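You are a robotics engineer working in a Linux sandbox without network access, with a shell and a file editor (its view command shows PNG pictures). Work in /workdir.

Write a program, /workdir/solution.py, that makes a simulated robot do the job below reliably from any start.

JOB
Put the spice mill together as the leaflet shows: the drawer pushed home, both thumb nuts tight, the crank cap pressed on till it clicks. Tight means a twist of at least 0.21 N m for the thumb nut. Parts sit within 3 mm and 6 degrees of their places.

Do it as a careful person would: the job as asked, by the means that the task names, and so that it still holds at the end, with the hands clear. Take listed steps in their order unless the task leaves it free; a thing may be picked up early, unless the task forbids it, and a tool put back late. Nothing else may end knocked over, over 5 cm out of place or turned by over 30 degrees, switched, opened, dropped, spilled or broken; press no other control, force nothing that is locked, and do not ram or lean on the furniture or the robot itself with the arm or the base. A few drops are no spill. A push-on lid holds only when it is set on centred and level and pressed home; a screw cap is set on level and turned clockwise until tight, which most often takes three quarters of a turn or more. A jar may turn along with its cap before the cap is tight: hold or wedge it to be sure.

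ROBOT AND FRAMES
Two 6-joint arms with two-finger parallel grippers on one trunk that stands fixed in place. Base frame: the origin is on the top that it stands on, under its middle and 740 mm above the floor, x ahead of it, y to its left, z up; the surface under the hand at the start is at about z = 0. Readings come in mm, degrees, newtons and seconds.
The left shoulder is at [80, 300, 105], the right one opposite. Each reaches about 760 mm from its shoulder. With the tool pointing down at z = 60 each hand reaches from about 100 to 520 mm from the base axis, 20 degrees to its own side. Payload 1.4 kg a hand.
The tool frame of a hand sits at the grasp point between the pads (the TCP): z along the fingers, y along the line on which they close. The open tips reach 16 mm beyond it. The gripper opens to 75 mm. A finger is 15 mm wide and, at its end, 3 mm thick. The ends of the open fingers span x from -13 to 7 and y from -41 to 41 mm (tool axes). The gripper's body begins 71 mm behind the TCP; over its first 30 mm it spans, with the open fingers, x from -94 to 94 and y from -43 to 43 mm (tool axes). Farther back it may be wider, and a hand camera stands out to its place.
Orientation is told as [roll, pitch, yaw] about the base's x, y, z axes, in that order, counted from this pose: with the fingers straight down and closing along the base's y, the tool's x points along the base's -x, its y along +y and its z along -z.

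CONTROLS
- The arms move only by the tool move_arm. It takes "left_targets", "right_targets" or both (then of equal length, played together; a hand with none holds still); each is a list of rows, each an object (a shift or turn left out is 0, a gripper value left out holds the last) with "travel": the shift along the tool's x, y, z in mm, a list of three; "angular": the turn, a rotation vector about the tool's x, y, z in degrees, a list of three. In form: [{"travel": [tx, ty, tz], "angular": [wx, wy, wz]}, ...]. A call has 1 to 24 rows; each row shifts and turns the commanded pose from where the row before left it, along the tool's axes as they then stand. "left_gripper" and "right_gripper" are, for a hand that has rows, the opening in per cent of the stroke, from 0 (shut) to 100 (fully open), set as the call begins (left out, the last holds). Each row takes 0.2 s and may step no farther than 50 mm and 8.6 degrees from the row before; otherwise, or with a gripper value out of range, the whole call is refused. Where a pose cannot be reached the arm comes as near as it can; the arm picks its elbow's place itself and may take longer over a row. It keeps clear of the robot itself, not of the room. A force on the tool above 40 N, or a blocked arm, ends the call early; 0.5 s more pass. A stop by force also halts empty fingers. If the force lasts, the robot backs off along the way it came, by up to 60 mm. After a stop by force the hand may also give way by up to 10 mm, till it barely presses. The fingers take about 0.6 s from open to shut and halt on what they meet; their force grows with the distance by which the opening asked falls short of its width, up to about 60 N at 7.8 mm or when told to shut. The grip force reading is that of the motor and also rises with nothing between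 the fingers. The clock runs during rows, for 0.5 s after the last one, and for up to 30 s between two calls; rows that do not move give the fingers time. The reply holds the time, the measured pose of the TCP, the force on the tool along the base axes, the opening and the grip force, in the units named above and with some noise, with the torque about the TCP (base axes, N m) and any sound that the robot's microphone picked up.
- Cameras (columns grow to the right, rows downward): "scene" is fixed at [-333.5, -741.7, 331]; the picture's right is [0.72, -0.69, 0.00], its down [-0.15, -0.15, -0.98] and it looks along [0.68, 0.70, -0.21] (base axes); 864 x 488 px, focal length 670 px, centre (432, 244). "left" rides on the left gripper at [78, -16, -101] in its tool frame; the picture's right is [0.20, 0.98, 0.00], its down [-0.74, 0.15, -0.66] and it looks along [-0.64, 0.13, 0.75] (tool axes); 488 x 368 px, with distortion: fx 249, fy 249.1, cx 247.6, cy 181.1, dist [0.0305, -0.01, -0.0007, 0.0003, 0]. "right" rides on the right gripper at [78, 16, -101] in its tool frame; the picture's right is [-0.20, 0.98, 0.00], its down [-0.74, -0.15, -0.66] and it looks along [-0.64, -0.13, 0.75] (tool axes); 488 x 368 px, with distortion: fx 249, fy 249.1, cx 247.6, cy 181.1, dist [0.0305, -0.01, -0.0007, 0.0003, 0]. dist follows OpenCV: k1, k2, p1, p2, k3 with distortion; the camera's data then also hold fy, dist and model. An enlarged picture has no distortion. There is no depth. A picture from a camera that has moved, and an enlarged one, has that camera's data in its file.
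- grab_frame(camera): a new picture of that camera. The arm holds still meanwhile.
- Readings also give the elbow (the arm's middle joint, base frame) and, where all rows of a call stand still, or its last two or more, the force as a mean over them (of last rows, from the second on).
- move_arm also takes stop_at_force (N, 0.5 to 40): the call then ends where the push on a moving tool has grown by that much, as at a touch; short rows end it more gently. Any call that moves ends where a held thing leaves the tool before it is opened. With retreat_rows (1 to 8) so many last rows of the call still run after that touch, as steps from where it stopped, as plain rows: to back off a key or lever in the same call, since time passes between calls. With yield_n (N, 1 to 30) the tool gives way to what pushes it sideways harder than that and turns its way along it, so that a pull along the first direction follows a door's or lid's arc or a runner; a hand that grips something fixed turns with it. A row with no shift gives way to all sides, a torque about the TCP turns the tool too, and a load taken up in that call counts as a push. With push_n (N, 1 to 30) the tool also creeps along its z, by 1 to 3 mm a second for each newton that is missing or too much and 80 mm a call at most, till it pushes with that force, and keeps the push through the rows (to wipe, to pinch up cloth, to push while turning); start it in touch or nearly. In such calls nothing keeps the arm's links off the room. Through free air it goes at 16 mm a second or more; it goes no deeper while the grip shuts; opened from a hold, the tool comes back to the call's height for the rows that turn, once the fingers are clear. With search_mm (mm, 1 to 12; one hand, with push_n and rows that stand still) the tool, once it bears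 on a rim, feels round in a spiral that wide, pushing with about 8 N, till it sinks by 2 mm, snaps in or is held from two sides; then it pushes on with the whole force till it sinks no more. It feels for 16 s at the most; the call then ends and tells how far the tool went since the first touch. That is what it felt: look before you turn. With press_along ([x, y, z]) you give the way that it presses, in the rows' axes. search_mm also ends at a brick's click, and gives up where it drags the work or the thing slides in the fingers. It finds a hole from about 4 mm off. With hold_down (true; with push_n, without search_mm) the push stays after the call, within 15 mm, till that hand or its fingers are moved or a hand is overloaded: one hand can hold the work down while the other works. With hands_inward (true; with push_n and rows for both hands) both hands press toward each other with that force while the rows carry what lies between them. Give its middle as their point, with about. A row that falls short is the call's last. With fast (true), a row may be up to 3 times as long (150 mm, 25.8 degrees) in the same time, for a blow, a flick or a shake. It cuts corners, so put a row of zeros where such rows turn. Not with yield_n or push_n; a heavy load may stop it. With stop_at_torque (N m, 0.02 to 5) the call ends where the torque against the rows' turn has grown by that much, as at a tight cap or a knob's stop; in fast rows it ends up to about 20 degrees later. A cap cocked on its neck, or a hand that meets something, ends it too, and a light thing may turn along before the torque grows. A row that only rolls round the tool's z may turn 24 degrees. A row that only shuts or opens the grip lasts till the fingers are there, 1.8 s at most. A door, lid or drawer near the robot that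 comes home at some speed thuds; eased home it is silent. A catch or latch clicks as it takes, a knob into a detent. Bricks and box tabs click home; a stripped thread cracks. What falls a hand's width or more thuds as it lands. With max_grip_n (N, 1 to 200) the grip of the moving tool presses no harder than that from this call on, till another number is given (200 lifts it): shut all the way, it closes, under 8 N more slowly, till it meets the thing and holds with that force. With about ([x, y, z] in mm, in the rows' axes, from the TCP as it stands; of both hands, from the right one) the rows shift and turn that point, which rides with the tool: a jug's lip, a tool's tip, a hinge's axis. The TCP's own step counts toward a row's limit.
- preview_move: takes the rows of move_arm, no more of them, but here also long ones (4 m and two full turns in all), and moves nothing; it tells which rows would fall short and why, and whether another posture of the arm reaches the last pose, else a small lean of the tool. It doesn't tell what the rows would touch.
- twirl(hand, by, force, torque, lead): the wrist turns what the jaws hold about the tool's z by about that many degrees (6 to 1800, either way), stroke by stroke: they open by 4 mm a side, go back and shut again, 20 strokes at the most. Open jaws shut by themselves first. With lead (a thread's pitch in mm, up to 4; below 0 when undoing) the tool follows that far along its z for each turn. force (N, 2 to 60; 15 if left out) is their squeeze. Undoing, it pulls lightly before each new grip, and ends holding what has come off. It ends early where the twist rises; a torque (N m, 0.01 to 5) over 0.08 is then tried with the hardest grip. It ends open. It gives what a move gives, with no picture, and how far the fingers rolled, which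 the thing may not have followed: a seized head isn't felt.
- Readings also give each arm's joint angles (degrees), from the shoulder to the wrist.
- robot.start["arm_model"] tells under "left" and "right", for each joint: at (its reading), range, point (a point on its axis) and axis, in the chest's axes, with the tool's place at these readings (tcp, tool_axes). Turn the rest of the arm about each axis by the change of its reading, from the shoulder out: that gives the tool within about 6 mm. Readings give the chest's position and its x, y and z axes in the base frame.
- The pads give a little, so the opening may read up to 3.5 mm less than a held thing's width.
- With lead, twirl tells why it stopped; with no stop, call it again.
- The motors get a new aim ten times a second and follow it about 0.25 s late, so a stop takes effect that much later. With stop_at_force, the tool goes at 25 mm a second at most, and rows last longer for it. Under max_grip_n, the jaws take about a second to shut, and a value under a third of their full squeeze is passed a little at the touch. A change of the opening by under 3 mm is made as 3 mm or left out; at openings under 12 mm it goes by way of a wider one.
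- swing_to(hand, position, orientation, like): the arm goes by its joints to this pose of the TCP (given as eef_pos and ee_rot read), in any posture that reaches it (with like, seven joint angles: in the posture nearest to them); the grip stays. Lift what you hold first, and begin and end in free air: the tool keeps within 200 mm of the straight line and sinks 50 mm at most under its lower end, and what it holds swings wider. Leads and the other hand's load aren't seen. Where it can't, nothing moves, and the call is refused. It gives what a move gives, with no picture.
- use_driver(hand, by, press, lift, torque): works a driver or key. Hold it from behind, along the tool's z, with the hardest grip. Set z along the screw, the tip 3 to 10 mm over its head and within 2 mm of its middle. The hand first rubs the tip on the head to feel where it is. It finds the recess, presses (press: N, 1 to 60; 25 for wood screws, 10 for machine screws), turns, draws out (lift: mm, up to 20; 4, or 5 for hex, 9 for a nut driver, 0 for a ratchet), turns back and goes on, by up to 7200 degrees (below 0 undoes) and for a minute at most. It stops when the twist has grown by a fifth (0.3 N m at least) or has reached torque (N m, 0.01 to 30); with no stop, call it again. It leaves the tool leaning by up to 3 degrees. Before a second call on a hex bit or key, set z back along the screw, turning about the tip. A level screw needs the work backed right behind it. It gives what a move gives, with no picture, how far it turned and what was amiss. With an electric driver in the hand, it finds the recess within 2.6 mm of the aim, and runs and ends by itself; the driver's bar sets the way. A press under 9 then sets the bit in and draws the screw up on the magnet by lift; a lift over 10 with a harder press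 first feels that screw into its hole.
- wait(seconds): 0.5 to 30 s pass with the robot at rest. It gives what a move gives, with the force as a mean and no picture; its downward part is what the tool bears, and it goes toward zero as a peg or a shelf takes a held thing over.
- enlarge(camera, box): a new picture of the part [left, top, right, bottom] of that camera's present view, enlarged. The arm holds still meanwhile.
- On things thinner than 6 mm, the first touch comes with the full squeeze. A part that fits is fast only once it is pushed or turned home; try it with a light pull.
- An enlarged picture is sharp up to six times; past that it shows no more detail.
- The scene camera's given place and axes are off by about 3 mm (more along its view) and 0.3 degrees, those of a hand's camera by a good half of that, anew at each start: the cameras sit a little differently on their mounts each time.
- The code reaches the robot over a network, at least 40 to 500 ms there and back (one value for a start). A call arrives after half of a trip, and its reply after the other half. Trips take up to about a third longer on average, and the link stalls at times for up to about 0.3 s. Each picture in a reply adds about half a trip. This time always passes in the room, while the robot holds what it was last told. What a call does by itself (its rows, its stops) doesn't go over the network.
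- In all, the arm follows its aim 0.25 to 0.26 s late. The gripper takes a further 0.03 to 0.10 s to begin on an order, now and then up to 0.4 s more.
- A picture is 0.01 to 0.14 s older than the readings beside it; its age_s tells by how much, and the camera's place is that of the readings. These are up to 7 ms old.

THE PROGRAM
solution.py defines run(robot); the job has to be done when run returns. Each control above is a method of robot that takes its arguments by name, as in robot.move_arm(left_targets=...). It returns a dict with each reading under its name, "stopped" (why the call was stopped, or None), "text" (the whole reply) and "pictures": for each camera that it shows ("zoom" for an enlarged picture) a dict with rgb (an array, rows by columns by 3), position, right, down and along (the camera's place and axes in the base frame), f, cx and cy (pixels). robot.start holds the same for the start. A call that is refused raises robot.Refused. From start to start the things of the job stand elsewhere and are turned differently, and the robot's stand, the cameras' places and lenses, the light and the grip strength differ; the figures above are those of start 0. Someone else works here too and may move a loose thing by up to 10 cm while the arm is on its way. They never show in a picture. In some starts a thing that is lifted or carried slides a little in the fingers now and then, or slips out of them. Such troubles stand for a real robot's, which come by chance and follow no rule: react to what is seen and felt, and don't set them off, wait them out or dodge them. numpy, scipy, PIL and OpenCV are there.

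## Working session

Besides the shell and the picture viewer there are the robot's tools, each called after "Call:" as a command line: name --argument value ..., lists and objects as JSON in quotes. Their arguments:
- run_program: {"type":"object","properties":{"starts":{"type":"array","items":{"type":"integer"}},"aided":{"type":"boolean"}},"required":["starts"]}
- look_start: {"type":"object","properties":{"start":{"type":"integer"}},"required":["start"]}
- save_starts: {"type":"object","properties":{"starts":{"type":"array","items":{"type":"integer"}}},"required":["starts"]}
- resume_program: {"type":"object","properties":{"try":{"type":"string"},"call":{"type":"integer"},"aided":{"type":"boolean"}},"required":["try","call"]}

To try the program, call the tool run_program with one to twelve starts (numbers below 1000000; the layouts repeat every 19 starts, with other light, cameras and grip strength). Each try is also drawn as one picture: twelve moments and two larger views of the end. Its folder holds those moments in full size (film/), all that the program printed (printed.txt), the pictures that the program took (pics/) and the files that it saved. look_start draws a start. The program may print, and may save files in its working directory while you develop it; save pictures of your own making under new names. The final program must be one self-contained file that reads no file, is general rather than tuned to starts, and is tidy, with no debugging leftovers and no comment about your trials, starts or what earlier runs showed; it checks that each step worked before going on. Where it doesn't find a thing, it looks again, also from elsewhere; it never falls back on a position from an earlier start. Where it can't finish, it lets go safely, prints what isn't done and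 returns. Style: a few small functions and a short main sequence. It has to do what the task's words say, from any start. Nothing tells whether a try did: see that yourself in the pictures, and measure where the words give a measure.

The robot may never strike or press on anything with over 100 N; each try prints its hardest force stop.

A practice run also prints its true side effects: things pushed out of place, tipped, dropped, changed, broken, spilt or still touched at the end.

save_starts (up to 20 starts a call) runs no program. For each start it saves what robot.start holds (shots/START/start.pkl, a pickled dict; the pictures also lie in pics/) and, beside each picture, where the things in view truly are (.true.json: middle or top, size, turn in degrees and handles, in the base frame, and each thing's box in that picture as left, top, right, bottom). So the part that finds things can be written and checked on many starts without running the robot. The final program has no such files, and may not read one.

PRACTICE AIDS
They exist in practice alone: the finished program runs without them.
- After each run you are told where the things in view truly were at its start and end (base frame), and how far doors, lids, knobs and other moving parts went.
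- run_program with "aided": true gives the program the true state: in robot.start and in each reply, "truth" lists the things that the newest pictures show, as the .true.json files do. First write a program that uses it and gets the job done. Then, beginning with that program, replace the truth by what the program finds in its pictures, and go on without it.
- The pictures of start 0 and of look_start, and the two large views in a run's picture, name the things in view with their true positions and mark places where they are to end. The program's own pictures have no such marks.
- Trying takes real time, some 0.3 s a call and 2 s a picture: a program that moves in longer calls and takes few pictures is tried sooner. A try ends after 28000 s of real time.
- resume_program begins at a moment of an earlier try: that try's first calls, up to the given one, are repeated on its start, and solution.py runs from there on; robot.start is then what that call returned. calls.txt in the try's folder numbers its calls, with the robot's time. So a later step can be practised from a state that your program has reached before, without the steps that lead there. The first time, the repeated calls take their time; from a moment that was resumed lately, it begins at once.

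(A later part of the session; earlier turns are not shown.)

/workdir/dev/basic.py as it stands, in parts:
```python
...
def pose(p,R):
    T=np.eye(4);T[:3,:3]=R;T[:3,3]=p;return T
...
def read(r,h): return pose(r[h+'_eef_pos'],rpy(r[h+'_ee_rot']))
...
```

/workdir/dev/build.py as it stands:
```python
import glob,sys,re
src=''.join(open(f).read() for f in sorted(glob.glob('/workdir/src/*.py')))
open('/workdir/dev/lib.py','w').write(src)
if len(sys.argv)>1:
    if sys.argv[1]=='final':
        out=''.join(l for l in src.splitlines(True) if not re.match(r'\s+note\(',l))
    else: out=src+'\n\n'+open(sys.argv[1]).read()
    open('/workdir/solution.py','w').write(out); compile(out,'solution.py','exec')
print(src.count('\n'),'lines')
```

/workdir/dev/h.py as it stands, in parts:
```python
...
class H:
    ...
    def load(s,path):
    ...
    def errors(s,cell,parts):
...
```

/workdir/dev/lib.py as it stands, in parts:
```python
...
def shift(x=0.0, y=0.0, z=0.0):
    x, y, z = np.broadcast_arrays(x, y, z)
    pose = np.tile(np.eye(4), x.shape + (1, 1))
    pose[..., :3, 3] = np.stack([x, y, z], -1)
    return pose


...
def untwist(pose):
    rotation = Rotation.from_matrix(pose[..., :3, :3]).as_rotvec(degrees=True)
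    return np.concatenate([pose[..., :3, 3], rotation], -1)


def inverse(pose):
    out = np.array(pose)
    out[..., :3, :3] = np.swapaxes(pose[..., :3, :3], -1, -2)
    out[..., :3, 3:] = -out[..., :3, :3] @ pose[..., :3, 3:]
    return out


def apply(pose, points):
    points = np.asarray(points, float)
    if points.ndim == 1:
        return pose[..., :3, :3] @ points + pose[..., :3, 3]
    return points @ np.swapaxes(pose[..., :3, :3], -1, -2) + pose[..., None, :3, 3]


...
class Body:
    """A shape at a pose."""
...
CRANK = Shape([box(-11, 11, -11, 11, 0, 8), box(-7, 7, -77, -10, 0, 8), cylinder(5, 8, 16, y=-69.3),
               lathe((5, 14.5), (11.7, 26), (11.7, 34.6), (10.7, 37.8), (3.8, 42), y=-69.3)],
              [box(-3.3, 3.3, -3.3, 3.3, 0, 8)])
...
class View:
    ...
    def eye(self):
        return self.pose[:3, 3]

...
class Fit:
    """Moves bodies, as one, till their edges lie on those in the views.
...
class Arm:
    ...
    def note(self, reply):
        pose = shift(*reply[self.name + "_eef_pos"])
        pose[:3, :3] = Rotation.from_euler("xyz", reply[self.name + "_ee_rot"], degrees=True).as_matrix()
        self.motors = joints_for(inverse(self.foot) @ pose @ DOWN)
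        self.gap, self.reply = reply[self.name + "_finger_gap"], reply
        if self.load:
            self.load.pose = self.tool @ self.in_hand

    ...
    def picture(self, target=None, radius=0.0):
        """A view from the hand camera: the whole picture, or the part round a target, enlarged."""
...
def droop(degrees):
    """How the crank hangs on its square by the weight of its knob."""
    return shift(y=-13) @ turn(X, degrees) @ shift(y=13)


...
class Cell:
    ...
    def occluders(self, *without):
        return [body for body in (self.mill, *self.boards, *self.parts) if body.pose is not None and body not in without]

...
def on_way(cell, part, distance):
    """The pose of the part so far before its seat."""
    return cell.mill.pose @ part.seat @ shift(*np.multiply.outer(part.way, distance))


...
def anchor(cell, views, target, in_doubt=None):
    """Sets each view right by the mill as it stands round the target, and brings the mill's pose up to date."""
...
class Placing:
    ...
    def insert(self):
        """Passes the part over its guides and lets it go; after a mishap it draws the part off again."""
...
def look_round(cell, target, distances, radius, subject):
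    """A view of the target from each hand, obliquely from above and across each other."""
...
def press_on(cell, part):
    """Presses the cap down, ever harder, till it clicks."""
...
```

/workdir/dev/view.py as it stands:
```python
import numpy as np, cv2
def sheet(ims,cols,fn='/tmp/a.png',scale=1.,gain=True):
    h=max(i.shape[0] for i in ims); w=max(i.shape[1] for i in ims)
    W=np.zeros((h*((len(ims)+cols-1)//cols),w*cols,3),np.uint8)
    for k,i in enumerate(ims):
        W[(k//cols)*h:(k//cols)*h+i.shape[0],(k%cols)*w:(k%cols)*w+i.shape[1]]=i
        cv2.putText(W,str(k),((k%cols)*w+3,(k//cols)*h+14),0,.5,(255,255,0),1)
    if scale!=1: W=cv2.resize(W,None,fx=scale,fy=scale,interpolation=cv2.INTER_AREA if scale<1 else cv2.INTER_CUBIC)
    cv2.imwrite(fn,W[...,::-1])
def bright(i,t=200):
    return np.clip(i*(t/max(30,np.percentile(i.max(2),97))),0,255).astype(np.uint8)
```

```bash
cd /workdir; cat src/40_arm.py; sed -n 1,67p src/20_models.py; sed -n 608,632p runs/061_start27/notes.txt | cut -c1-250; sed -n '940,962p' runs/061_start27/calls.txt | cut -c1-150
```

```text
# ---------------------------------------------------------------- arms

DOWN = turn(Y, 180)
UPPER_ARM, FOREARM, ELBOW_BEND, WRIST = 264.0, 252.24, 13.76, 74.0
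FLANGE_TO_TCP = shift(44.0, 0, 166.1)
LIMITS = np.array([(-140, 140), (-52, 116), (30, 173), (-87, 87), (-87, 87), (-117, 117)], float)
REST = np.array([0.0, -38, 102, 58, 0, 0])
FRICTION = np.array([0.33, 0.6, 0.3, 0.45, 0.35, 0.4])
STIFFNESS = np.array([1.4, 1.4, 1.4, 0.175, 0.175, 0.175])
STROKE = 75.0


def frames(joints):
    """Frames of shoulder, elbow, wrist, flange and tool, from the foot of the arm."""
    q = np.moveaxis(joints, -1, 0)
    shoulder = turn(Z, q[0]) @ shift(20, 0, 105)
    elbow = shoulder @ turn(Y, q[1]) @ shift(z=UPPER_ARM)
    wrist = elbow @ turn(Y, q[2] - ELBOW_BEND) @ shift(z=FOREARM)
    flange = wrist @ turn(Y, q[3] + ELBOW_BEND) @ shift(z=WRIST)
    return shoulder, elbow, wrist, flange, flange @ turn(X, -q[4]) @ turn(Z, -q[5]) @ FLANGE_TO_TCP


def joints_for(tool):
    """The joint angles for a tool pose given from the foot of the arm; nan where there are none."""
    x, y, z = np.moveaxis((tool @ inverse(FLANGE_TO_TCP))[..., :3, 3], -1, 0)
    heading = np.degrees(np.arctan2(y, x))
    axes = turn(Z, -heading) @ tool
    pitch = np.arctan2(axes[..., 0, 2], axes[..., 2, 2]) % (2 * np.pi)
    out, up = np.hypot(x, y) - 20 - WRIST * np.sin(pitch), z - 105 - WRIST * np.cos(pitch)
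    cosine = (out ** 2 + up ** 2 - UPPER_ARM ** 2 - FOREARM ** 2) / (2 * UPPER_ARM * FOREARM)
    bend = np.arccos(np.where(abs(cosine) < 1, cosine, np.nan))
    lean = np.arctan2(out, up) - np.arctan2(FOREARM * np.sin(bend), UPPER_ARM + FOREARM * cosine)
    rest = np.stack([lean, bend, pitch - lean - bend, np.arcsin(axes[..., 1, 2].clip(-1, 1)),
                     -np.arctan2(axes[..., 1, 0], axes[..., 1, 1])], -1)
    return np.concatenate([heading[..., None], np.degrees(rest) + (0, ELBOW_BEND, -ELBOW_BEND, 0, 0)], -1)


def leeway(joints):
    """Degrees to the nearest joint limit; negative out of reach."""
    return np.nan_to_num(np.minimum(joints - LIMITS[:, 0], LIMITS[:, 1] - joints).min(-1), nan=-99)


def sag(joints):
    """How far the links bend beyond the motors under their weight."""
    q = np.radians(np.moveaxis(joints, -1, 0))
    pitch = q[1] + q[2] + q[3]
    hand = 1.44 * np.sin(pitch)
    forearm = hand + 4.85 * np.sin(q[1] + q[2] - np.radians(ELBOW_BEND))
    sideways = np.sin(q[4]) * np.cos(pitch)
    return np.stack([0 * hand, 0.04 * (forearm + 8.2 * np.sin(q[1])), 0.07 * forearm, 0.2 * hand,
                     0.2 * sideways + 0.12 * np.tanh(10 * sideways), 0 * hand], -1)


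def strain(joints, point, force):
    """How far the aims of the motors must lead for a force (N) at this point of the tool frame."""
    joints = np.asarray(joints)[..., None, :]
    rates = apply(frames(joints + np.eye(6) / 10)[-1], point) - apply(frames(joints)[-1], point)
    return np.degrees(rates @ force) / 100 / STIFFNESS


def strides(path):
    """How far the tool shifts and turns from each row of joint angles to the next."""
    poses = frames(np.array(path))[-1]
    return length(untwist(inverse(poses[:-1]) @ poses[1:]).reshape(-1, 2, 3))


class Arm:
    """One arm: its readings, its calibration, its hand camera and its plain moves."""

    ERROR_SIZES = np.r_[10, 10, 4, 1, 1, 0.1, [2.0] * 6, [1.2] * 3, [0.15] * 3]

    def __init__(self, robot, name):
        self.robot, self.name, self.partner = robot, name, None
        side = 1 if name == "left" else -1
        self.foot, self.rest = shift(60, 300 * side, 0), REST + (25 * side, 0, 0, 0, 0, 0)
        self.errors, self.sightings = np.zeros(18), []
        self.leads, self.adrift = np.array([FRICTION, -FRICTION]), False
        self.load, self.in_hand, self.holding_gap, self.opening = None, np.eye(4), 0.0, STROKE
        self.note(robot.start)
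        self.aim = self.goal = self.motors
        self.commanded = frames(self.aim)[-1]
        self.lens = robot.start["pictures"][name]
        self.mount = self.given_mount = inverse(self.foot @ frames(self.motors)[-1]) @ camera_pose(self.lens)

    def note(self, reply):
        pose = shift(*reply[self.name + "_eef_pos"])
        pose[:3, :3] = Rotation.from_euler("xyz", reply[self.name + "_ee_rot"], degrees=True).as_matrix()
        self.motors = joints_for(inverse(self.foot) @ pose @ DOWN)
        self.gap, self.reply = reply[self.name + "_finger_gap"], reply
        if self.load:
            self.load.pose = self.tool @ self.in_hand

    def call(self, control, **arguments):
        try:
            return getattr(self.robot, control)(**arguments)
        except self.robot.Refused as refusal:
            raise Trouble(f"{control} was refused: {refusal}") from refusal

    @property
    def has_lost_load(self):
        return self.load and (self.gap < self.holding_gap - 4 or "left the tool" in self.reply["text"])

    @property
    def joints(self):
        """The motor angles less the play of the first joint."""
        return self.motors - (0.15 * np.tanh(10 * (self.aim[0] - self.motors[0])), 0, 0, 0, 0, 0)

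    def links(self, joints, errors=None):
        errors = self.errors if errors is None else errors
        foot = self.foot @ twist(errors[:6])
        return [foot @ frame for frame in frames(joints + errors[6:12] + sag(joints))]

    @property
    def tool(self):
        return self.links(self.joints)[-1]

    def solve(self, tool):
        joints = joints_for(inverse(self.foot @ twist(self.errors[:6])) @ tool) - self.errors[6:12]
        return joints - sag(joints)

    def learn(self):
        """Fits the errors of the arm and of its camera's mount to the measured camera poses."""
        joints, cameras = (np.array(column) for column in zip(*self.sightings))

        def misses(errors):
            expected = self.links(joints, errors)[-1] @ self.given_mount @ twist(errors[12:])
            miss = untwist(inverse(expected) @ cameras) / (0.6, 0.6, 0.6, 0.12, 0.12, 0.12)
            return np.r_[miss.ravel(), errors / self.ERROR_SIZES]
        self.errors = least_squares(misses, self.errors, loss="soft_l1", f_scale=2, max_nfev=30).x
        self.mount = self.given_mount @ twist(self.errors[12:])

    def bodies(self, joints, gap=None):
        """The limbs, the palm and the fingers as bodies."""
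        *links, tool = self.links(joints)
        fingers = tool @ shift(y=np.array([0.5, -0.5]) * (gap or self.gap))
        return [Body(*piece) for piece in zip([*LIMBS, PALM, *FINGERS], [*links, tool, tool, *fingers])]

    def picture(self, target=None, radius=0.0):
        """A view from the hand camera: the whole picture, or the part round a target, enlarged."""
        camera, blockers = self.tool @ self.mount, self.bodies(self.joints)[-3:]
        if target is None:
            picture = self.call("grab_frame", camera=self.name)["pictures"][self.name]
        else:
            lens = self.lens
            size, (x, y, depth) = np.array(lens["rgb"].shape[1::-1]), apply(inverse(camera), target)
            half = size / 2 * np.clip(2 * lens["f"] * radius / max(depth, 1) / size[1], 1 / 6, 0.95)
            middle = np.clip(np.array([x, y]) / max(depth, 1) * lens["f"] + (lens["cx"], lens["cy"]), half, size - half)
            corners = [int(value) for value in np.r_[middle - half, middle + half]]
            picture = self.call("enlarge", camera=self.name, box=corners)["pictures"]["zoom"]
            blockers += self.partner.bodies(self.partner.joints)[-3:]
        return View(picture, camera, blockers)

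    def row(self, tool):
        """The row that takes the commanded pose to this one, rounded as the robot rounds it, so that nothing drifts."""
        step = untwist(inverse(self.commanded) @ tool)
        travel, angular = step[:3].round(1), step[3:].round(2)
        self.commanded = self.commanded @ twist(np.r_[travel, angular])
        return {"travel": travel.tolist(), "angular": angular.tolist()}

    def send(self, aims, opening=None):
        """Commands the joint angles, one row each, after setting the opening (mm)."""
        aims = np.array([self.aim, *aims])
        counts = (strides(aims) / (48, 8.3)).max(1).astype(int) + 1
        aims = np.concatenate([np.linspace(a, b, count + 1)[1:] for a, b, count in zip(aims, aims[1:], counts)])
        for first in range(0, len(aims), 24):
            orders = {self.name + "_targets": [self.row(tool) for tool in frames(aims[first:first + 24])[-1]]}
            if opening is not None and first == 0:
                self.opening = float(np.clip(opening, 0, STROKE))
                orders[self.name + "_gripper"] = 100 * self.opening / STROKE
            reply = self.call("move_arm", **orders)
            self.aim = np.array(aims[:first + 24][-1])
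            self.note(reply)
            if reply["stopped"] or "out of reach" in reply["text"]:
                self.aim, self.goal, self.adrift = self.motors, self.motors, True
                self.commanded = frames(self.aim)[-1]
                raise Trouble(f"the {self.name} arm stopped: {reply['stopped'] or 'out of reach'}")
            if self.has_lost_load:
                raise Trouble(f"the {self.load.name} has slipped out of the fingers")

    def play(self, path, opening=None, push=(0, 0, 0), free=False):
        """Follows the joint angles of the path, with aims that allow for friction, the load and a push (N).

        A move through free air also teaches the arm how far each joint has to be led either way, and is
        taken back if it meets something.
        """
        start, path = self.joints, np.array(path)
        rising = 0.5 + 0.5 * np.tanh(np.diff([start, *path], axis=0) / 0.1)
        shares = np.stack([rising, 1 - rising], 1)
        aims = path + (shares * self.leads).sum(1)
        if self.load:
            aims += strain(path, apply(self.in_hand, self.load.shape.middle), self.load.weight * UP + push)
        self.goal = path[-1]
        self.send([*np.linspace(self.aim, aims[0], int(abs(aims[0] - self.aim).max() / 3) + 3)[1:-1], *aims], opening)
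        if not free:
            return
        if self.adrift or abs(self.goal - start).max() > 15:
            with suppress(Trouble):
                self.reset_aim()
        if length(self.reply[self.name + "_force"]) > 11 or abs(self.goal - self.joints).max() > 4:
            self.play([*path[::-1], start])
            raise Trouble(f"the {self.name} arm has met something on its way")
        self.leads = (self.leads + 0.35 * shares[-1] * (self.goal - self.joints).clip(-1, 1)).clip(-1.5, 1.5)

    def glide(self, *waypoints, pace=1.0):
        """Goes through the waypoints on straight lines in joint space."""
        path = [self.goal]
        for goal in waypoints:
            rows = 40 * (strides(np.linspace(path[-1], goal, 41)) / (33, 6)).max() / pace
            path += list(np.linspace(path[-1], goal, int(rows) + 2)[1:])
        self.play(path[1:], free=True)

    def line(self, *tools, step=10.0, **options):
        """Goes through the poses on straight lines."""
        poses = [self.tool]
        for tool in tools:
            start, way = poses[-1], untwist(inverse(poses[-1]) @ tool)
            rows = int(max(length(way[:3]), 3 * length(way[3:])) / step) + 1
            poses += [start @ twist(way * (k + 1) / rows) for k in range(rows)]
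        path = self.solve(np.array(poses[1:]))
        if leeway(path).min() < -1:
            raise Trouble(f"the {self.name} arm cannot reach that far")
        self.play(path, **options)

    def reach(self, tool):
        """Goes straight to the pose through free air, and nudges till it is there or near enough."""
        for tolerance in (1.0, 1.2, 1.5, 2.0, 2.5, 3.0):
            self.line(tool, free=True)
            if length(untwist(inverse(tool) @ self.tool) * (1, 1, 1, 0.5, 0.5, 0.5)) < tolerance:
                return

    def reset_aim(self):
        """Commands the aim outright, since relative rows drift, and after a stop it is known only roughly."""
        pose = self.foot @ frames(self.aim)[-1] @ DOWN
        angles = Rotation.from_matrix(pose[:3, :3]).as_euler("xyz", degrees=True)
        self.note(self.call("swing_to", hand=self.name, position=pose[:3, 3].tolist(), orientation=angles.tolist()))
        self.commanded, self.adrift = frames(self.aim)[-1], False

    def grip(self, opening):
        self.send([self.aim] * 2, opening)


# ---------------------------------------------------------------- models

ROD_Y, ROD_TOP, SHAFT_TOP, DECK, BOARD_TOP = 48.0, 175.0, 199.0, 72.0, 12.0
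RODS = (ROD_Y, -ROD_Y)


def drum(radius, z0, z1, bevel=0.5):
    return lathe((radius - bevel, z0), (radius, z0 + bevel), (radius, z1 - bevel), (radius - bevel, z1))


def mouth(radius, z, depth):
    """The chamfer of a bore that goes on from height z in the direction of depth."""
    return lathe((radius + abs(depth), z), (radius, z + depth))


def tube(radius, bore, height):
    return Shape([drum(radius, 0, height)], [cylinder(bore, 0, height), mouth(bore, 0, 1), mouth(bore, height, -1)])


MILL = Shape(
    [box(-54.9, 54.9, -65.9, 65.9, 62.2, DECK), box(-94.4, 60.9, -71.4, 71.4, 3.2, 11.3),
     box(-51.4, 51.4, 30.5, 61.7, 11.3, 62.2), box(-51.4, 51.4, -61.7, -30.5, 11.3, 62.2),
     box(-50.75, -36.6, -35.2, 35.2, 71, DECK + 0.04), *(cylinder(2.75, DECK, ROD_TOP - 0.3, y=y) for y in RODS)],
    [cylinder(7.05, 62.2, DECK), *(cylinder(2.6, 62.2, DECK, x=x) for x in (15.5, -15.5))], step=2)
DRAWER = Shape(
    [box(0, 86.5, -28.2, 28.2, 0, 35.5), box(-5.6, 0, -35.7, 35.7, 0, 45.6),
     *(apply(shift(z=25.8) @ turn(Y, -90), piece)
       for piece in (cylinder(4.7, 5.6, 19), lathe((4.7, 18.2), (8.7, 21.8), (8.7, 35), (7.8, 36))))],
    [box(4.2, 83.3, -24.2, 24.2, 3, 35.5)], step=2)
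BUSH = Shape([drum(6.5, 0, 9), drum(12, 8, 17)], [cylinder(4.3, 0, 17), mouth(4.3, 17, -1.2)], step=1)
SHAFT = Shape([lathe((2.7, 0), (4, 1.7), (4, 14)), lathe((16, 14), (6.6, 36)), cylinder(4, 36, 115.5),
               cylinder(3.4, 115.5, 122), lathe((2.45, 122), (2.45, 130.7), (1.5, 132))], step=1)
SQUARE = Shape([cylinder(4, 105, 115.5), box(-2.85, 2.85, -2.85, 2.85, 115.5, 122)], step=0.4)
BURR = Shape([drum(29, 0, 32), drum(29, 32, 38), box(-11, 11, -60, 60, 0, 8)],
             [cylinder(19.9, 0, 38), cylinder(26, 32, 38), *(cylinder(3.75, 0, 8, y=y) for y in RODS)])
EARS = Shape([box(-11, 11, 27, 60, 0, 8), box(-11, 11, -60, -27, 0, 8)], [cylinder(3.75, 0, 8, y=y) for y in RODS])
BURR_DRUM = Shape([cylinder(29, 0, 38)], step=99)
HOPPER = Shape([drum(25.3, 0, 48)], [cylinder(22.1, 0, 48)])
PILLAR, SPACER, RING = tube(8, 3.5, 72), tube(9, 4.5, 14), tube(17, 4.5, 9)
BRIDGE = Shape([box(-11, 11, -60, 60, 0, 8)], [cylinder(4.5, 0, 8), *(cylinder(3.5, 0, 8, y=y) for y in RODS)])
NUT = Shape([drum(8, 0, 5), drum(14, 4, 14)], [cylinder(3.3, 0, 14), mouth(3.3, 0, 1), mouth(3.3, 14, -1)], step=1)
CRANK = Shape([box(-11, 11, -11, 11, 0, 8), box(-7, 7, -77, -10, 0, 8), cylinder(5, 8, 16, y=-69.3),
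               lathe((5, 14.5), (11.7, 26), (11.7, 34.6), (10.7, 37.8), (3.8, 42), y=-69.3)],
              [box(-3.3, 3.3, -3.3, 3.3, 0, 8)])
CAP = Shape([lathe((9.5, 0), (10, 0.5), (10, 13), (5, 17))], [cylinder(2.9, 0, 9), mouth(2.9, 0, 1)], step=1)

BOARD = box(-145, 145, -120, 120, 2, BOARD_TOP)
BURR_BOARD = Shape([BOARD, cylinder(11.6, BOARD_TOP, 20.3, -90, -70), cylinder(9, BOARD_TOP, 28, 90, -70)], step=4)
PARTS_BOARD = Shape([BOARD, *(box(x - 20, x + 20, y - 3.8, y + 3.8, BOARD_TOP, 20)
                              for x, y in ((-100, 60), (-100, 0), (35, 55), (35, -5))),
                     *(cylinder(2.75, BOARD_TOP, 40, 100, y) for y in (-20, -80))], step=4)
UNSEEN = Shape([box(110, 600, -750, 750, 0, 150)], step=99)
BACKDROP = Shape([np.array([(x + 0.5 * z, y, z) for x in (140, 400) for y in (-600, 600) for z in (0, 330)])], step=99)
STAND = Shape([cylinder(58, 0, 120), np.r_[cylinder(32, 90, 100), cylinder(32, 540, 550, x=-160)],
               *(box(12, 108, y - 112, y + 112, 0, 22) for y in (300, -300))], step=99)

FINGER_Z, FINGER_BACK, FINGER_THICK = (-80, -50, -33, -10, 16), (-98, -98, -60, -30, -6), (25, 25, 18, 7, 2.2)
FINGER_RIBS = [box(x, 6, 0, thick, z, z) for z, x, thick in zip(FINGER_Z, FINGER_BACK, FINGER_THICK)]
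FINGERS = [Shape([np.concatenate(ribs) * (1, side, 1) for ribs in (FINGER_RIBS[:4], FINGER_RIBS[3:])], step=99)
           for side in (1, -1)]
PALM = Shape([box(-98, 7, -43, 43, -90, -57)], step=99)
LIMBS = [Shape(pieces, step=99) for pieces in (
    [box(-70, 50, -50, 50, -105, 50)], [box(-45, 45, -45, 45, -264, 45)],
    [np.r_[box(-92, -12, -40, 40, -250, -215), box(-42, 42, -42, 42, 0, 42)]], [box(-110, 42, -42, 42, -74, 42)],
    [cylinder(38, -205, -90, x=-44), box(-108, 0, -24, 24, -124, -90), box(0, 108, -38, 38, -132, -84)])]
945 result cap [77.1 66.6] [ 0.1 -0.7 -1.6 1.3 -0.2 0. ] T [1 0 0] 1/4
945 TRUE cap [ 0 -1  2] t4 mill [370.0, -190.0] -90.0
945 == saved s18 cpu 270 real 1889 clock 1814.10
945 pick cap right 33.67 [ 0.5 0. -0.9] -0.50
952 fit cap 1 [48.1] [-0. -1.  0.2 0.7 -0. -0. ] T [0 0 0] 1/4
952 room 4.52
954 fit cap 1 [48.4] [-0.1 0.2 -0.4 0.3 -0.  0. ] T [0 0 0] 1/4
957 at grasp [ 0.8 -0.2 0.8 0.  0.1 -0. ] [ 4.8 0. 17.1]
958 gripped 18.80 20.00 53.50 [ 0.5 0.3 0.8 -0.1 0.1 0. ]
959 press 6 0.56 [-0.4 0.3 5.7] [ 0.7 1.4 -0.9 -0.2 0.  0. ] 
960 press 9 -0.14 [0.1 0.7 8.3] [ 1.2 1.1 -0.3 -0.3 0.2 0.1] , 1.0]]
961 press 12 -0.75 [ 0.3 -0.4 10.4] [ 2.  1.1 -0.1 -0.3 0.4 -0. ] , 1.0]]
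962 press 15 -2.18 [-1.1 0.5 13.5] [ 3.4 0.5 0.7 -0.2 0.9 -0.2] , 1.0]]
heard: snap
965 TRUE cap [ 0 -1  1] t1 mill [370.0, -190.0] -90.0
965 == saved s19 cpu 272 real 1930 clock 1835.70
972 slides [0.6 0.7] [ 0.7 -0.7 0.7] [ 0.4 -0.3 0.2]
972 mill 0.51 [-0.1 -0. -0.  0.  0.  0. ]
972 anchor 0.45 [ 0.1 -0.3 0.1 0.1 0.1 -0. ]
972 anchor 0.57 [-0.1 -0.2 -0.  0.1 0.1 0. ]
972 crank 0.53 [-0.3 -0.3 0.1 3.9 -0.3 0.5]
972 TRUE crank [ 0 -3 -2] t5 y1 mill [370.0, -190.0] -90.0
972 == saved s20 cpu 276 real 1941 clock 1866.90
977 == saved end cpu 276 real 1948 clock 1881.30
940 1821.4 s move_arm
941 1822.4 s move_arm
942 1823.6 s move_arm
943 1825.4 s move_arm
944 1825.6 s enlarge
945 1825.8 s enlarge
946 1834.9 s move_arm
947 1835.7 s swing_to
948 1836.9 s move_arm
949 1840.6 s move_arm
950 1841.4 s swing_to
951 1842.6 s move_arm
952 1842.7 s enlarge
953 1844.6 s move_arm
954 1844.7 s enlarge
955 1845.9 s move_arm
956 1846.9 s move_arm
957 1847.9 s move_arm
958 1849.1 s move_arm
959 1850.7 s move_arm
960 1852.1 s move_arm
961 1853.5 s move_arm
962 1854.9 s move_arm
```

```bash
cd /workdir; cat src/30_vision.py; cat dev/dbg.py | head -60
```

```text
# ---------------------------------------------------------------- pictures

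MARGIN = 100


def with_margin(maps):
    return np.pad(np.float32(maps), ((0, 0), (MARGIN, MARGIN), (MARGIN, MARGIN)))


def camera_pose(picture):
    left, _, right = np.linalg.svd(np.c_[picture["right"], picture["down"], picture["along"]])
    pose = shift(*picture["position"])
    pose[:3, :3] = left @ right
    return pose


class View:
    """A picture without distortion, the pose of its camera, and the hand that blocks part of it."""

    def __init__(self, picture, pose, blockers=()):
        self.pose, self.blockers, self.rgb = pose, list(blockers), picture["rgb"]
        self.focal = np.array([picture["f"], picture.get("fy", picture["f"])])
        self.centre = np.array([picture["cx"], picture["cy"]]) - 0.5
        self.size = np.array(self.rgb.shape[1::-1])
        if "dist" in picture:
            matrix = np.c_[np.diag(self.focal), self.centre].tolist() + [[0, 0, 1]]
            self.rgb = cv2.undistort(self.rgb, np.array(matrix, float), np.array(picture["dist"], float))
        tone = np.log(cv2.GaussianBlur(self.rgb.astype(np.float32), (0, 0), 0.9) + 25)
        self.slopes = [cv2.Scharr(tone, -1, *order) / 32 for order in ((1, 0), (0, 1))]

    @property
    def eye(self):
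        return self.pose[:3, 3]

    def project(self, points):
        local = (points - self.eye) @ self.pose[:3, :3]
        return local[..., :2] / local[..., 2:].clip(1) * self.focal + self.centre

    def rays(self, pixels):
        flat = (pixels - self.centre) / self.focal
        return np.concatenate([flat, np.ones_like(flat[..., :1])], -1) @ self.pose[:3, :3].T

    def pixels(self, size, point):
        """How many pixels a size in mm covers at the point."""
        return int(size * self.focal[0] / length(point - self.eye))

    def holds(self, pixels, border=3):
        return ((pixels > border) & (pixels < self.size - 1 - border)).all(-1)

    def sees(self, points, others=()):
        """Which points lie in the picture and are hidden neither by the hand nor by the others."""
        seen = self.holds(self.project(points))
        for body, grow in [(body, 0.8) for body in self.blockers] + [(body, -0.12) for body in others]:
            if seen.any():
                seen[seen] = ~body.hides(self.eye, points[seen], grow)
        return seen

    def edges(self, shape, pose, others=(), most=700):
        """Indices of the shape's edge points that this view shows."""
        index = shape.outline(apply(inverse(pose), self.eye), most)
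        return index[self.sees(apply(pose, shape.points[index]), others)]

    def lines(self, shape, pose, index):
        """Pixels of these edge points and the directions across their edges."""
        points = apply(pose, shape.points[index])
        pixels = self.project(points)
        along = unit(self.project(points + 0.1 * shape.tangents[index] @ pose[:3, :3].T) - pixels)
        return pixels, along[:, ::-1] * (-1, 1)

    @cached_property
    def edge_maps(self):
        """How clear an edge is at each pixel, for eight directions across it."""
        angles = np.arange(8, dtype=np.float32) * np.pi / 8
        return with_margin([cv2.GaussianBlur(saturate(contrast(*self.slopes, np.cos(a), np.sin(a))), (0, 0), 1) for a in angles])

    def match(self, pixels, across, reach):
        """How well edges through these pixels match the picture, for all shifts up to reach."""
        return sweep(self.edge_maps, (np.arctan2(across[:, 1], across[:, 0]) * 8 / np.pi).round().astype(int) % 8, pixels, reach)

    def best_turn(self, scores, pixel):
        """The turn about the eye that moves the pixel by the shift with the best score."""
        offset = np.array(divmod(scores.argmax(), len(scores)))[::-1] - len(scores) // 2
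        return swing(self.rays(pixel), self.rays(pixel + offset), self.eye)

    def snap(self, pixels, across, reach):
        """The nearest clear edge for each pixel, with a weight."""
        steps = np.arange(-int(2 * reach + 2), int(2 * reach + 2) + 1)
        spots = np.float32(pixels[:, None] + steps[:, None] * across[:, None])
        slopes = (cv2.remap(slope, spots, None, cv2.INTER_LINEAR) for slope in self.slopes)
        profile = contrast(*slopes, *np.float32(across.T[:, :, None, None]))
        before, here, after = profile[:, :-2], profile[:, 1:-1], profile[:, 2:]
        strength = saturate(here) * ((here > before) & (here >= after) & (here > 0.008))
        best = np.arange(len(pixels)), (strength * np.exp(-0.5 * (steps[1:-1] / reach) ** 2)).argmax(1)
        bend = np.minimum(before[best] - 2 * here[best] + after[best], -1e-9)
        offset = steps[1:-1][best[1]] + np.clip(0.5 * (before[best] - after[best]) / bend, -1, 1)
        return pixels + offset[:, None] * across, strength[best]


def contrast(gx, gy, nx, ny):
    """How much the colour, with slopes gx and gy, changes in the direction n and not at right angles to it."""
    return length(gx * nx + gy * ny) - 0.7 * length(gy * nx - gx * ny)


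def saturate(change):
    return change.clip(0) / (change.clip(0) + 0.03)


class Fit:
    """Moves bodies, as one, till their edges lie on those in the views.

    It gives the motion, a score from 0 to 1 and the information matrix of the motion about centre.
    spread is the expected shift and turn, and doubt is how far from the model edges are sought, in mm.
    """

    def __init__(self, views, bodies, centre, spread, doubt, others=()):
        prior = np.diag(1 / np.repeat(spread, 6 // len(spread)) ** 2.0)
        found, self.score, self.information = np.zeros(6), 0.0, prior
        widest = doubt * max(view.focal[0] / length(view.eye - centre) for view in views)
        for reach in [*np.geomspace(max(widest, 2), 1, 7), 1]:
            moved = [Body(body.shape, twist(found, centre) @ body.pose) for body in bodies]
            rows = [self.measure(view, body, [b for b in [*moved, *others] if b is not body], centre, reach)
                    for view in views for body in moved]
            rows = np.concatenate(rows)
            if len(rows) < 12:
                break
            slope, miss, strength = rows[:, :6], rows[:, 6], rows[:, 7]
            for _ in range(4):
                weight = strength / (1 + (miss / (0.6 * reach)) ** 2) ** 2 / 4
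                self.information = slope.T @ (slope * weight[:, None]) + prior
                step = -np.linalg.solve(self.information, slope.T @ (weight * miss) + prior @ found)
                found, miss = found + step, miss + slope @ step
            self.score = np.mean(strength * np.exp(-0.5 * miss ** 2))
        self.motion = twist(found, centre)

    @staticmethod
    def measure(view, body, others, centre, reach):
        index = view.edges(body.shape, body.pose, others)
        if not len(index):
            return np.zeros((0, 8))
        points = apply(body.pose, body.shape.points[index])
        pixels, across = view.lines(body.shape, body.pose, index)
        targets, strength = view.snap(pixels, across, reach)
        slope = np.stack([((view.project(points + d) - pixels) * across).sum(1) for d in np.eye(3) / 100], 1) * 100
        return np.c_[slope, np.radians(np.cross(points - centre, slope)), ((pixels - targets) * across).sum(1), strength]


def sweep(maps, layers, pixels, reach):
    """The mean of the maps, which have a margin, at these layers and pixels, for all shifts up to reach."""
    size, step = (2 * reach + 1,) * 2, 1 + (reach > 24)
    windows = sliding_window_view(maps, size, (1, 2))[..., ::step, ::step]
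    column, row = (pixels.round().astype(int) + MARGIN - reach).clip(0, np.array(windows.shape[2:0:-1]) - 1).T
    return cv2.resize(windows[layers, row, column].mean(0), size)


def slide(view, bodies, reach, others=()):
    """The best score, and its turn about the eye, when the bodies' edges are slid over the picture."""
    lines = [view.lines(body.shape, body.pose, view.edges(
        body.shape, body.pose, [b for b in [*bodies, *others] if b is not body], 400)) for body in bodies]
    pixels, across = (np.concatenate(column) for column in zip(*lines))
    if len(pixels) < 12:
        return 0.0, np.eye(4)
    scores = view.match(pixels, across, min(reach, MARGIN))
    penalty = 0.07 * np.linspace(-1, 1, len(scores)) ** 2
    return scores.max(), view.best_turn(cv2.GaussianBlur(scores, (0, 0), 0.3 + reach / 15) - penalty - penalty[:, None], pixels.mean(0))
import numpy as np, cv2, pickle, time
from view import *
np.set_printoptions(precision=2,suppress=True,linewidth=170)
def overlay(L,view,bodies,scale=1,others=(),col=(255,0,255),im=None):
    if im is None:
        im=bright(view.rgb); im=cv2.resize(im,None,fx=scale,fy=scale,interpolation=cv2.INTER_CUBIC)
    for b in bodies:
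        i=view.edges(b.shape,b.pose,[o for o in list(bodies)+list(others) if o is not b])
        if len(i):
            for u in (view.project(L.apply(b.pose,b.shape.points[i]))+.5)*scale-.5: 
                x,y=int(round(u[0])),int(round(u[1]))
                if 0<=x<im.shape[1] and 0<=y<im.shape[0]: im[y,x]=col
    return im
def up(view,im):
    return np.ascontiguousarray(im[::-1,::-1]) if view.pose[2,1]>0 else im
def label(im,t):
    im=np.ascontiguousarray(im); cv2.putText(im,t,(3,im.shape[0]-6),0,.45,(255,255,0),1); return im
MILLXY={s:((337.5 if s<2 else 387.5),y) for s,y in enumerate([10,110,110,-40,10,110,10,10,-190,-190,-190,60,60,-90,-40,110,110,10,110])}
def startno():
    import os
    return int(os.getcwd().split('start')[-1].split('_')[0])
class Spy:
    "forwards calls, keeps the newest truth"
    def __init__(s,robot): s.r=robot; s.start=robot.start; s.Refused=robot.Refused; s.truth=[]; s.calls=0; s.texts=open('texts.txt','w'); s.take(robot.start)
    def take(s,rep):
        new=[t for t in rep.get('truth',[]) if 'size' in t]
        for t in new:
            same=[o for o in s.truth if o['name']==t['name']]
            two=t['name'] in('thumb nut','black pillar')
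            if same and (not two or len(same)==2 or min(np.linalg.norm(np.subtract(o['centre'],t['centre'])) for o in same)<5):
                s.truth.remove(min(same,key=lambda o:np.linalg.norm(np.subtract(o['centre'],t['centre']))))
            s.truth.append(t)
    def __getattr__(s,n):
        f=getattr(s.r,n)
        def g(**k):
            r=f(**k); s.calls+=1; s.take(r); s.texts.write(f'{s.calls} {n} '+str({a:b for a,b in k.items() if 'targets' not in a})+' '+r['text'].replace('\n',' | ')+'\n'); s.texts.flush(); return r
        return g
def to_mine(L,cell):
    x,y=MILLXY[startno()%19]
    return cell.mill.pose@L.inverse(L.shift(x,y))
```

```bash
cd /workdir; cat > dev/t17.py <<'E'
def run(robot):
    import sys,traceback,pickle,json; sys.path.insert(0,'/workdir/dev')
    import h, dbg
    H=h.H(globals(),robot); O=json.load(open('/workdir/dev/opts.json'))
    cell=H.load(O['state']); H.cell=cell
    drawer, bush, shaft, *frame, nut, other_nut, spacer, ring, crank, cap = cell.parts
    def show(tag,move=True):
        seated=on_way(cell,crank,0); target=apply(seated,CRANK.middle)
        views=look_round(cell,target,(170,240),62,crank) if move else [a.picture(target,62) for a in cell.arms]
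        views=anchor(cell,views,seated[:3,3]); out=[]
        for p,st in ((crank,droop(4)),(cap,shift(z=1)),(ring,np.eye(4))):
            base=on_way(cell,p,0); pose=base@st
            for _ in range(3): pose=Fit(views,[Body(p.shape,pose)],pose[:3,3],(1.5,4),2,cell.occluders(p)).motion@pose
            out.append(f"{p.name} {untwist(inverse(base)@pose).round(1)}")
            if p is crank: note('crank',tag,views=views,part=p,pose=pose)
        print(tag,round(H.robot.r.start.get('clock',0)),' '.join(out),'\n    ',H.errors(cell,[shaft,spacer,ring,crank,cap]),flush=True)
    try: exec(open('/workdir/dev/exp.py').read(),{**globals(),**locals()})
    except Exception: traceback.print_exc(file=sys.stdout,limit=-4)
E
cat > dev/exp.py <<'E'
press_on(cell,cap)
show('pressed')
for k in range(4):
    H.robot.wait(seconds=30); show(f'wait{k}',False)
E
echo '{"state":"/workdir/runs/061_start27/state_s18.pkl"}' > dev/opts.json; python3 dev/build.py dev/t17.py
```

```text
2087 lines
```

Call:
resume_program --try "061_start27" --call 945 --aided true

```text
start 27: the program ran to its end; ended at 2012 s after 36 calls; force stops 0; side effects: none; picture: runs/062_start27/film.png
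truly, at the start (base frame, mm): spice drawer middle [257.0, 170.0, 35.0], turned -79.0 degrees; brass bush middle [210.0, -37.0, 9.0], turned 72.0 degrees; burr shaft middle [507.0, 0.0, 78.0], turned -19.0 degrees; ring burr middle [483.0, 241.0, 28.0], turned -158.0 degrees; copper hopper middle [377.0, 167.0, 36.0], turned 94.0 degrees; black pillar middle [473.0, -510.0, 48.0], turned -90.0 degrees; black pillar middle [473.0, -570.0, 48.0], turned -90.0 degrees; bridge bar middle [273.0, -460.0, 24.0], turned -90.0 degrees; white spacer middle [420.0, -580.0, 19.0], turned 27.0 degrees; red grind ring middle [166.0, -594.0, 5.0], turned -82.0 degrees; mill crank middle [408.0, -450.0, 41.0], turned -90.0 degrees; thumb nut middle [350.0, -409.0, 19.0], turned 67.0 degrees; thumb nut middle [339.0, -501.0, 19.0], turned 138.0 degrees; red crank cap middle [508.0, -562.0, 21.0], turned -64.0 degrees; cream burr board middle [373.0, 110.0, 14.0], turned -90.0 degrees; cream parts board middle [373.0, -490.0, 13.0], turned -90.0 degrees
truly, at the end (base frame, mm): spice drawer middle [360.0, -190.0, 35.0], turned -91.0 degrees; ring burr middle [387.0, -191.0, 91.0], turned 90.0 degrees; copper hopper middle [387.0, -191.0, 128.0], turned 81.0 degrees; black pillar middle [386.0, -142.0, 116.0], turned -149.0 degrees; black pillar middle [387.0, -239.0, 116.0], turned -14.0 degrees; bridge bar middle [386.0, -190.0, 156.0], turned 90.0 degrees; white spacer middle [387.0, -190.0, 168.0], turned 99.0 degrees; red grind ring middle [387.0, -191.0, 179.0], turned 8.0 degrees; mill crank middle [387.0, -228.0, 202.0], turned -89.0 degrees; thumb nut middle [387.0, -142.0, 167.0], turned 66.0 degrees; thumb nut middle [387.0, -238.0, 167.0], turned 173.0 degrees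; red crank cap middle [387.0, -191.0, 201.0], turned 64.0 degrees; mill body middle [370.0, -190.0, 87.0], turned -90.0 degrees; cream burr board middle [373.0, 110.0, 14.0], turned -90.0 degrees; mill leaflet middle [649.0, -182.0, 133.0], turned -90.0 degrees; cream parts board middle [373.0, -490.0, 13.0], turned -90.0 degrees
truly, parts that move: brown carton back bottom flap turns from 90 (shut) to 0 (open) degrees: 0 at the start, 0 to 0 on the way, 0 at the end
pressed 1826 crank [ 0.3 -0.2  0.4  4.2 -1.5  0.5] cap [ 0.2 -0.2  1.1  1.3 -0.5 -0.1] ring [ 0.1 -0.   1.   4.8 -0.9 -0. ] 
     shaft [0 0 0] t1 | spacer [0 0 1] t4 | ring [ 0 -1  0] t4 | crank [ 0 -3 -2] t4 y1 | cap [ 0 -1  1] t1 mill [370.0, -190.0] -90.0
wait0 1826 crank [ 0.4  0.   0.2  4.1 -1.2  0.6] cap [ 0.3  0.   0.8  1.1 -0.6 -0. ] ring [ 0.1  0.1  0.7  3.6 -0.3  0.7] 
     shaft [0 0 0] t1 | spacer [0 0 1] t4 | ring [ 0 -1  0] t4 | crank [ 0 -3 -2] t4 y1 | cap [ 0 -1  1] t1 mill [370.0, -190.0] -90.0
wait1 1826 crank [ 0.4  0.   0.1  3.9 -1.2  0.5] cap [ 0.3  0.1  0.8  1.2 -0.6 -0.4] ring [ 0.1  0.1  0.8  3.4 -0.8  0.4] 
     shaft [0 0 0] t1 | spacer [0 0 1] t4 | ring [ 0 -1  0] t4 | crank [ 0 -3 -2] t4 y1 | cap [ 0 -1  1] t1 mill [370.0, -190.0] -90.0
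wait2 1826 crank [ 0.3 -0.1  0.3  3.9 -1.3  0.5] cap [ 0.3  0.1  0.8  1.2 -0.5 -0.5] ring [ 0.   0.2  0.8  3.6 -0.7  0.2] 
     shaft [0 0 0] t1 | spacer [0 0 1] t4 | ring [ 0 -1  0] t4 | crank [ 0 -3 -2] t4 y1 | cap [ 0 -1  1] t1 mill [370.0, -190.0] -90.0
wait3 1826 crank [ 0.3 -0.1  0.4  3.8 -1.   0.4] cap [ 0.4 -0.   0.8  1.2 -0.9 -0.6] ring [ 0.   0.2  0.9  3.6 -0.8  0.5] 
     shaft [0 0 0] t1 | spacer [0 0 1] t4 | ring [ 0 -1  0] t4 | crank [ 0 -3 -2] t4 y1 | cap [ 0 -1  1] t1 mill [370.0, -190.0] -90.0
```

```bash
cd /workdir; echo '{"skip":0}' > dev/opts.json; python3 dev/build.py final; wc solution.py; grep -n "note(" solution.py; grep -n "traceback\|open(\|pickle\|import" solution.py; cat > dev/lint.py <<'E'
import ast,sys,collections
src=open('/workdir/solution.py').read(); t=ast.parse(src)
loads=collections.Counter()
for n in ast.walk(t):
    if isinstance(n,ast.Name) and isinstance(n.ctx,ast.Load): loads[n.id]+=1
    if isinstance(n,ast.Attribute) and isinstance(n.ctx,ast.Load): loads[n.attr]+=1
for n in t.body:
    if isinstance(n,(ast.FunctionDef,ast.ClassDef)) and not loads[n.name]: print('unused def',n.name)
    if isinstance(n,ast.Assign):
        for x in ast.walk(n):
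            if isinstance(x,ast.Name) and isinstance(x.ctx,ast.Store) and not loads[x.id]: print('unused const',x.id)
    if isinstance(n,(ast.Import,ast.ImportFrom)):
        for a in n.names:
            if not loads[(a.asname or a.name).split('.')[0]]: print('unused import',a.name)
for f in ast.walk(t):
    if isinstance(f,ast.FunctionDef):
        if not loads[f.name] and not f.name.startswith('__'): print('unused fn',f.name)
        st={x.id for x in ast.walk(f) if isinstance(x,ast.Name) and isinstance(x.ctx,ast.Store)}|{a.arg for a in f.args.args}
        ld={x.id for x in ast.walk(f) if isinstance(x,ast.Name) and isinstance(x.ctx,ast.Load)}
        for v in st-ld-{'_','self'}: print('unused local',f.name,v)
    if isinstance(f,ast.Attribute) and isinstance(f.ctx,ast.Store) and not loads[f.attr]: print('unused attr',f.attr)
print('long',[(i+1,len(l)) for i,l in enumerate(src.splitlines()) if len(l)>130])
E
python3 dev/lint.py
```

```text
2087 lines
  2057  13087 105238 solution.py
523:        self.note(robot.start)
529:    def note(self, reply):
616:            self.note(reply)
679:        self.note(self.call("swing_to", hand=self.name, position=pose[:3, 3].tolist(), orientation=angles.tolist()))
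7:from collections import namedtuple
8:from contextlib import suppress
9:from copy import copy
10:from functools import cached_property
11:from itertools import islice, product
13:import cv2
14:import numpy as np
15:from numpy.lib.stride_tricks import sliding_window_view
16:from scipy.optimize import least_squares
17:from scipy.spatial import ConvexHull
18:from scipy.spatial.transform import Rotation
unused const SHAFT_TOP
unused def run
unused fn run
long [(442, 136), (754, 137), (765, 131), (1101, 139), (1133, 132), (1150, 146), (1264, 138), (1293, 134), (1426, 143), (1484, 133), (1748, 133), (1797, 133)]
```

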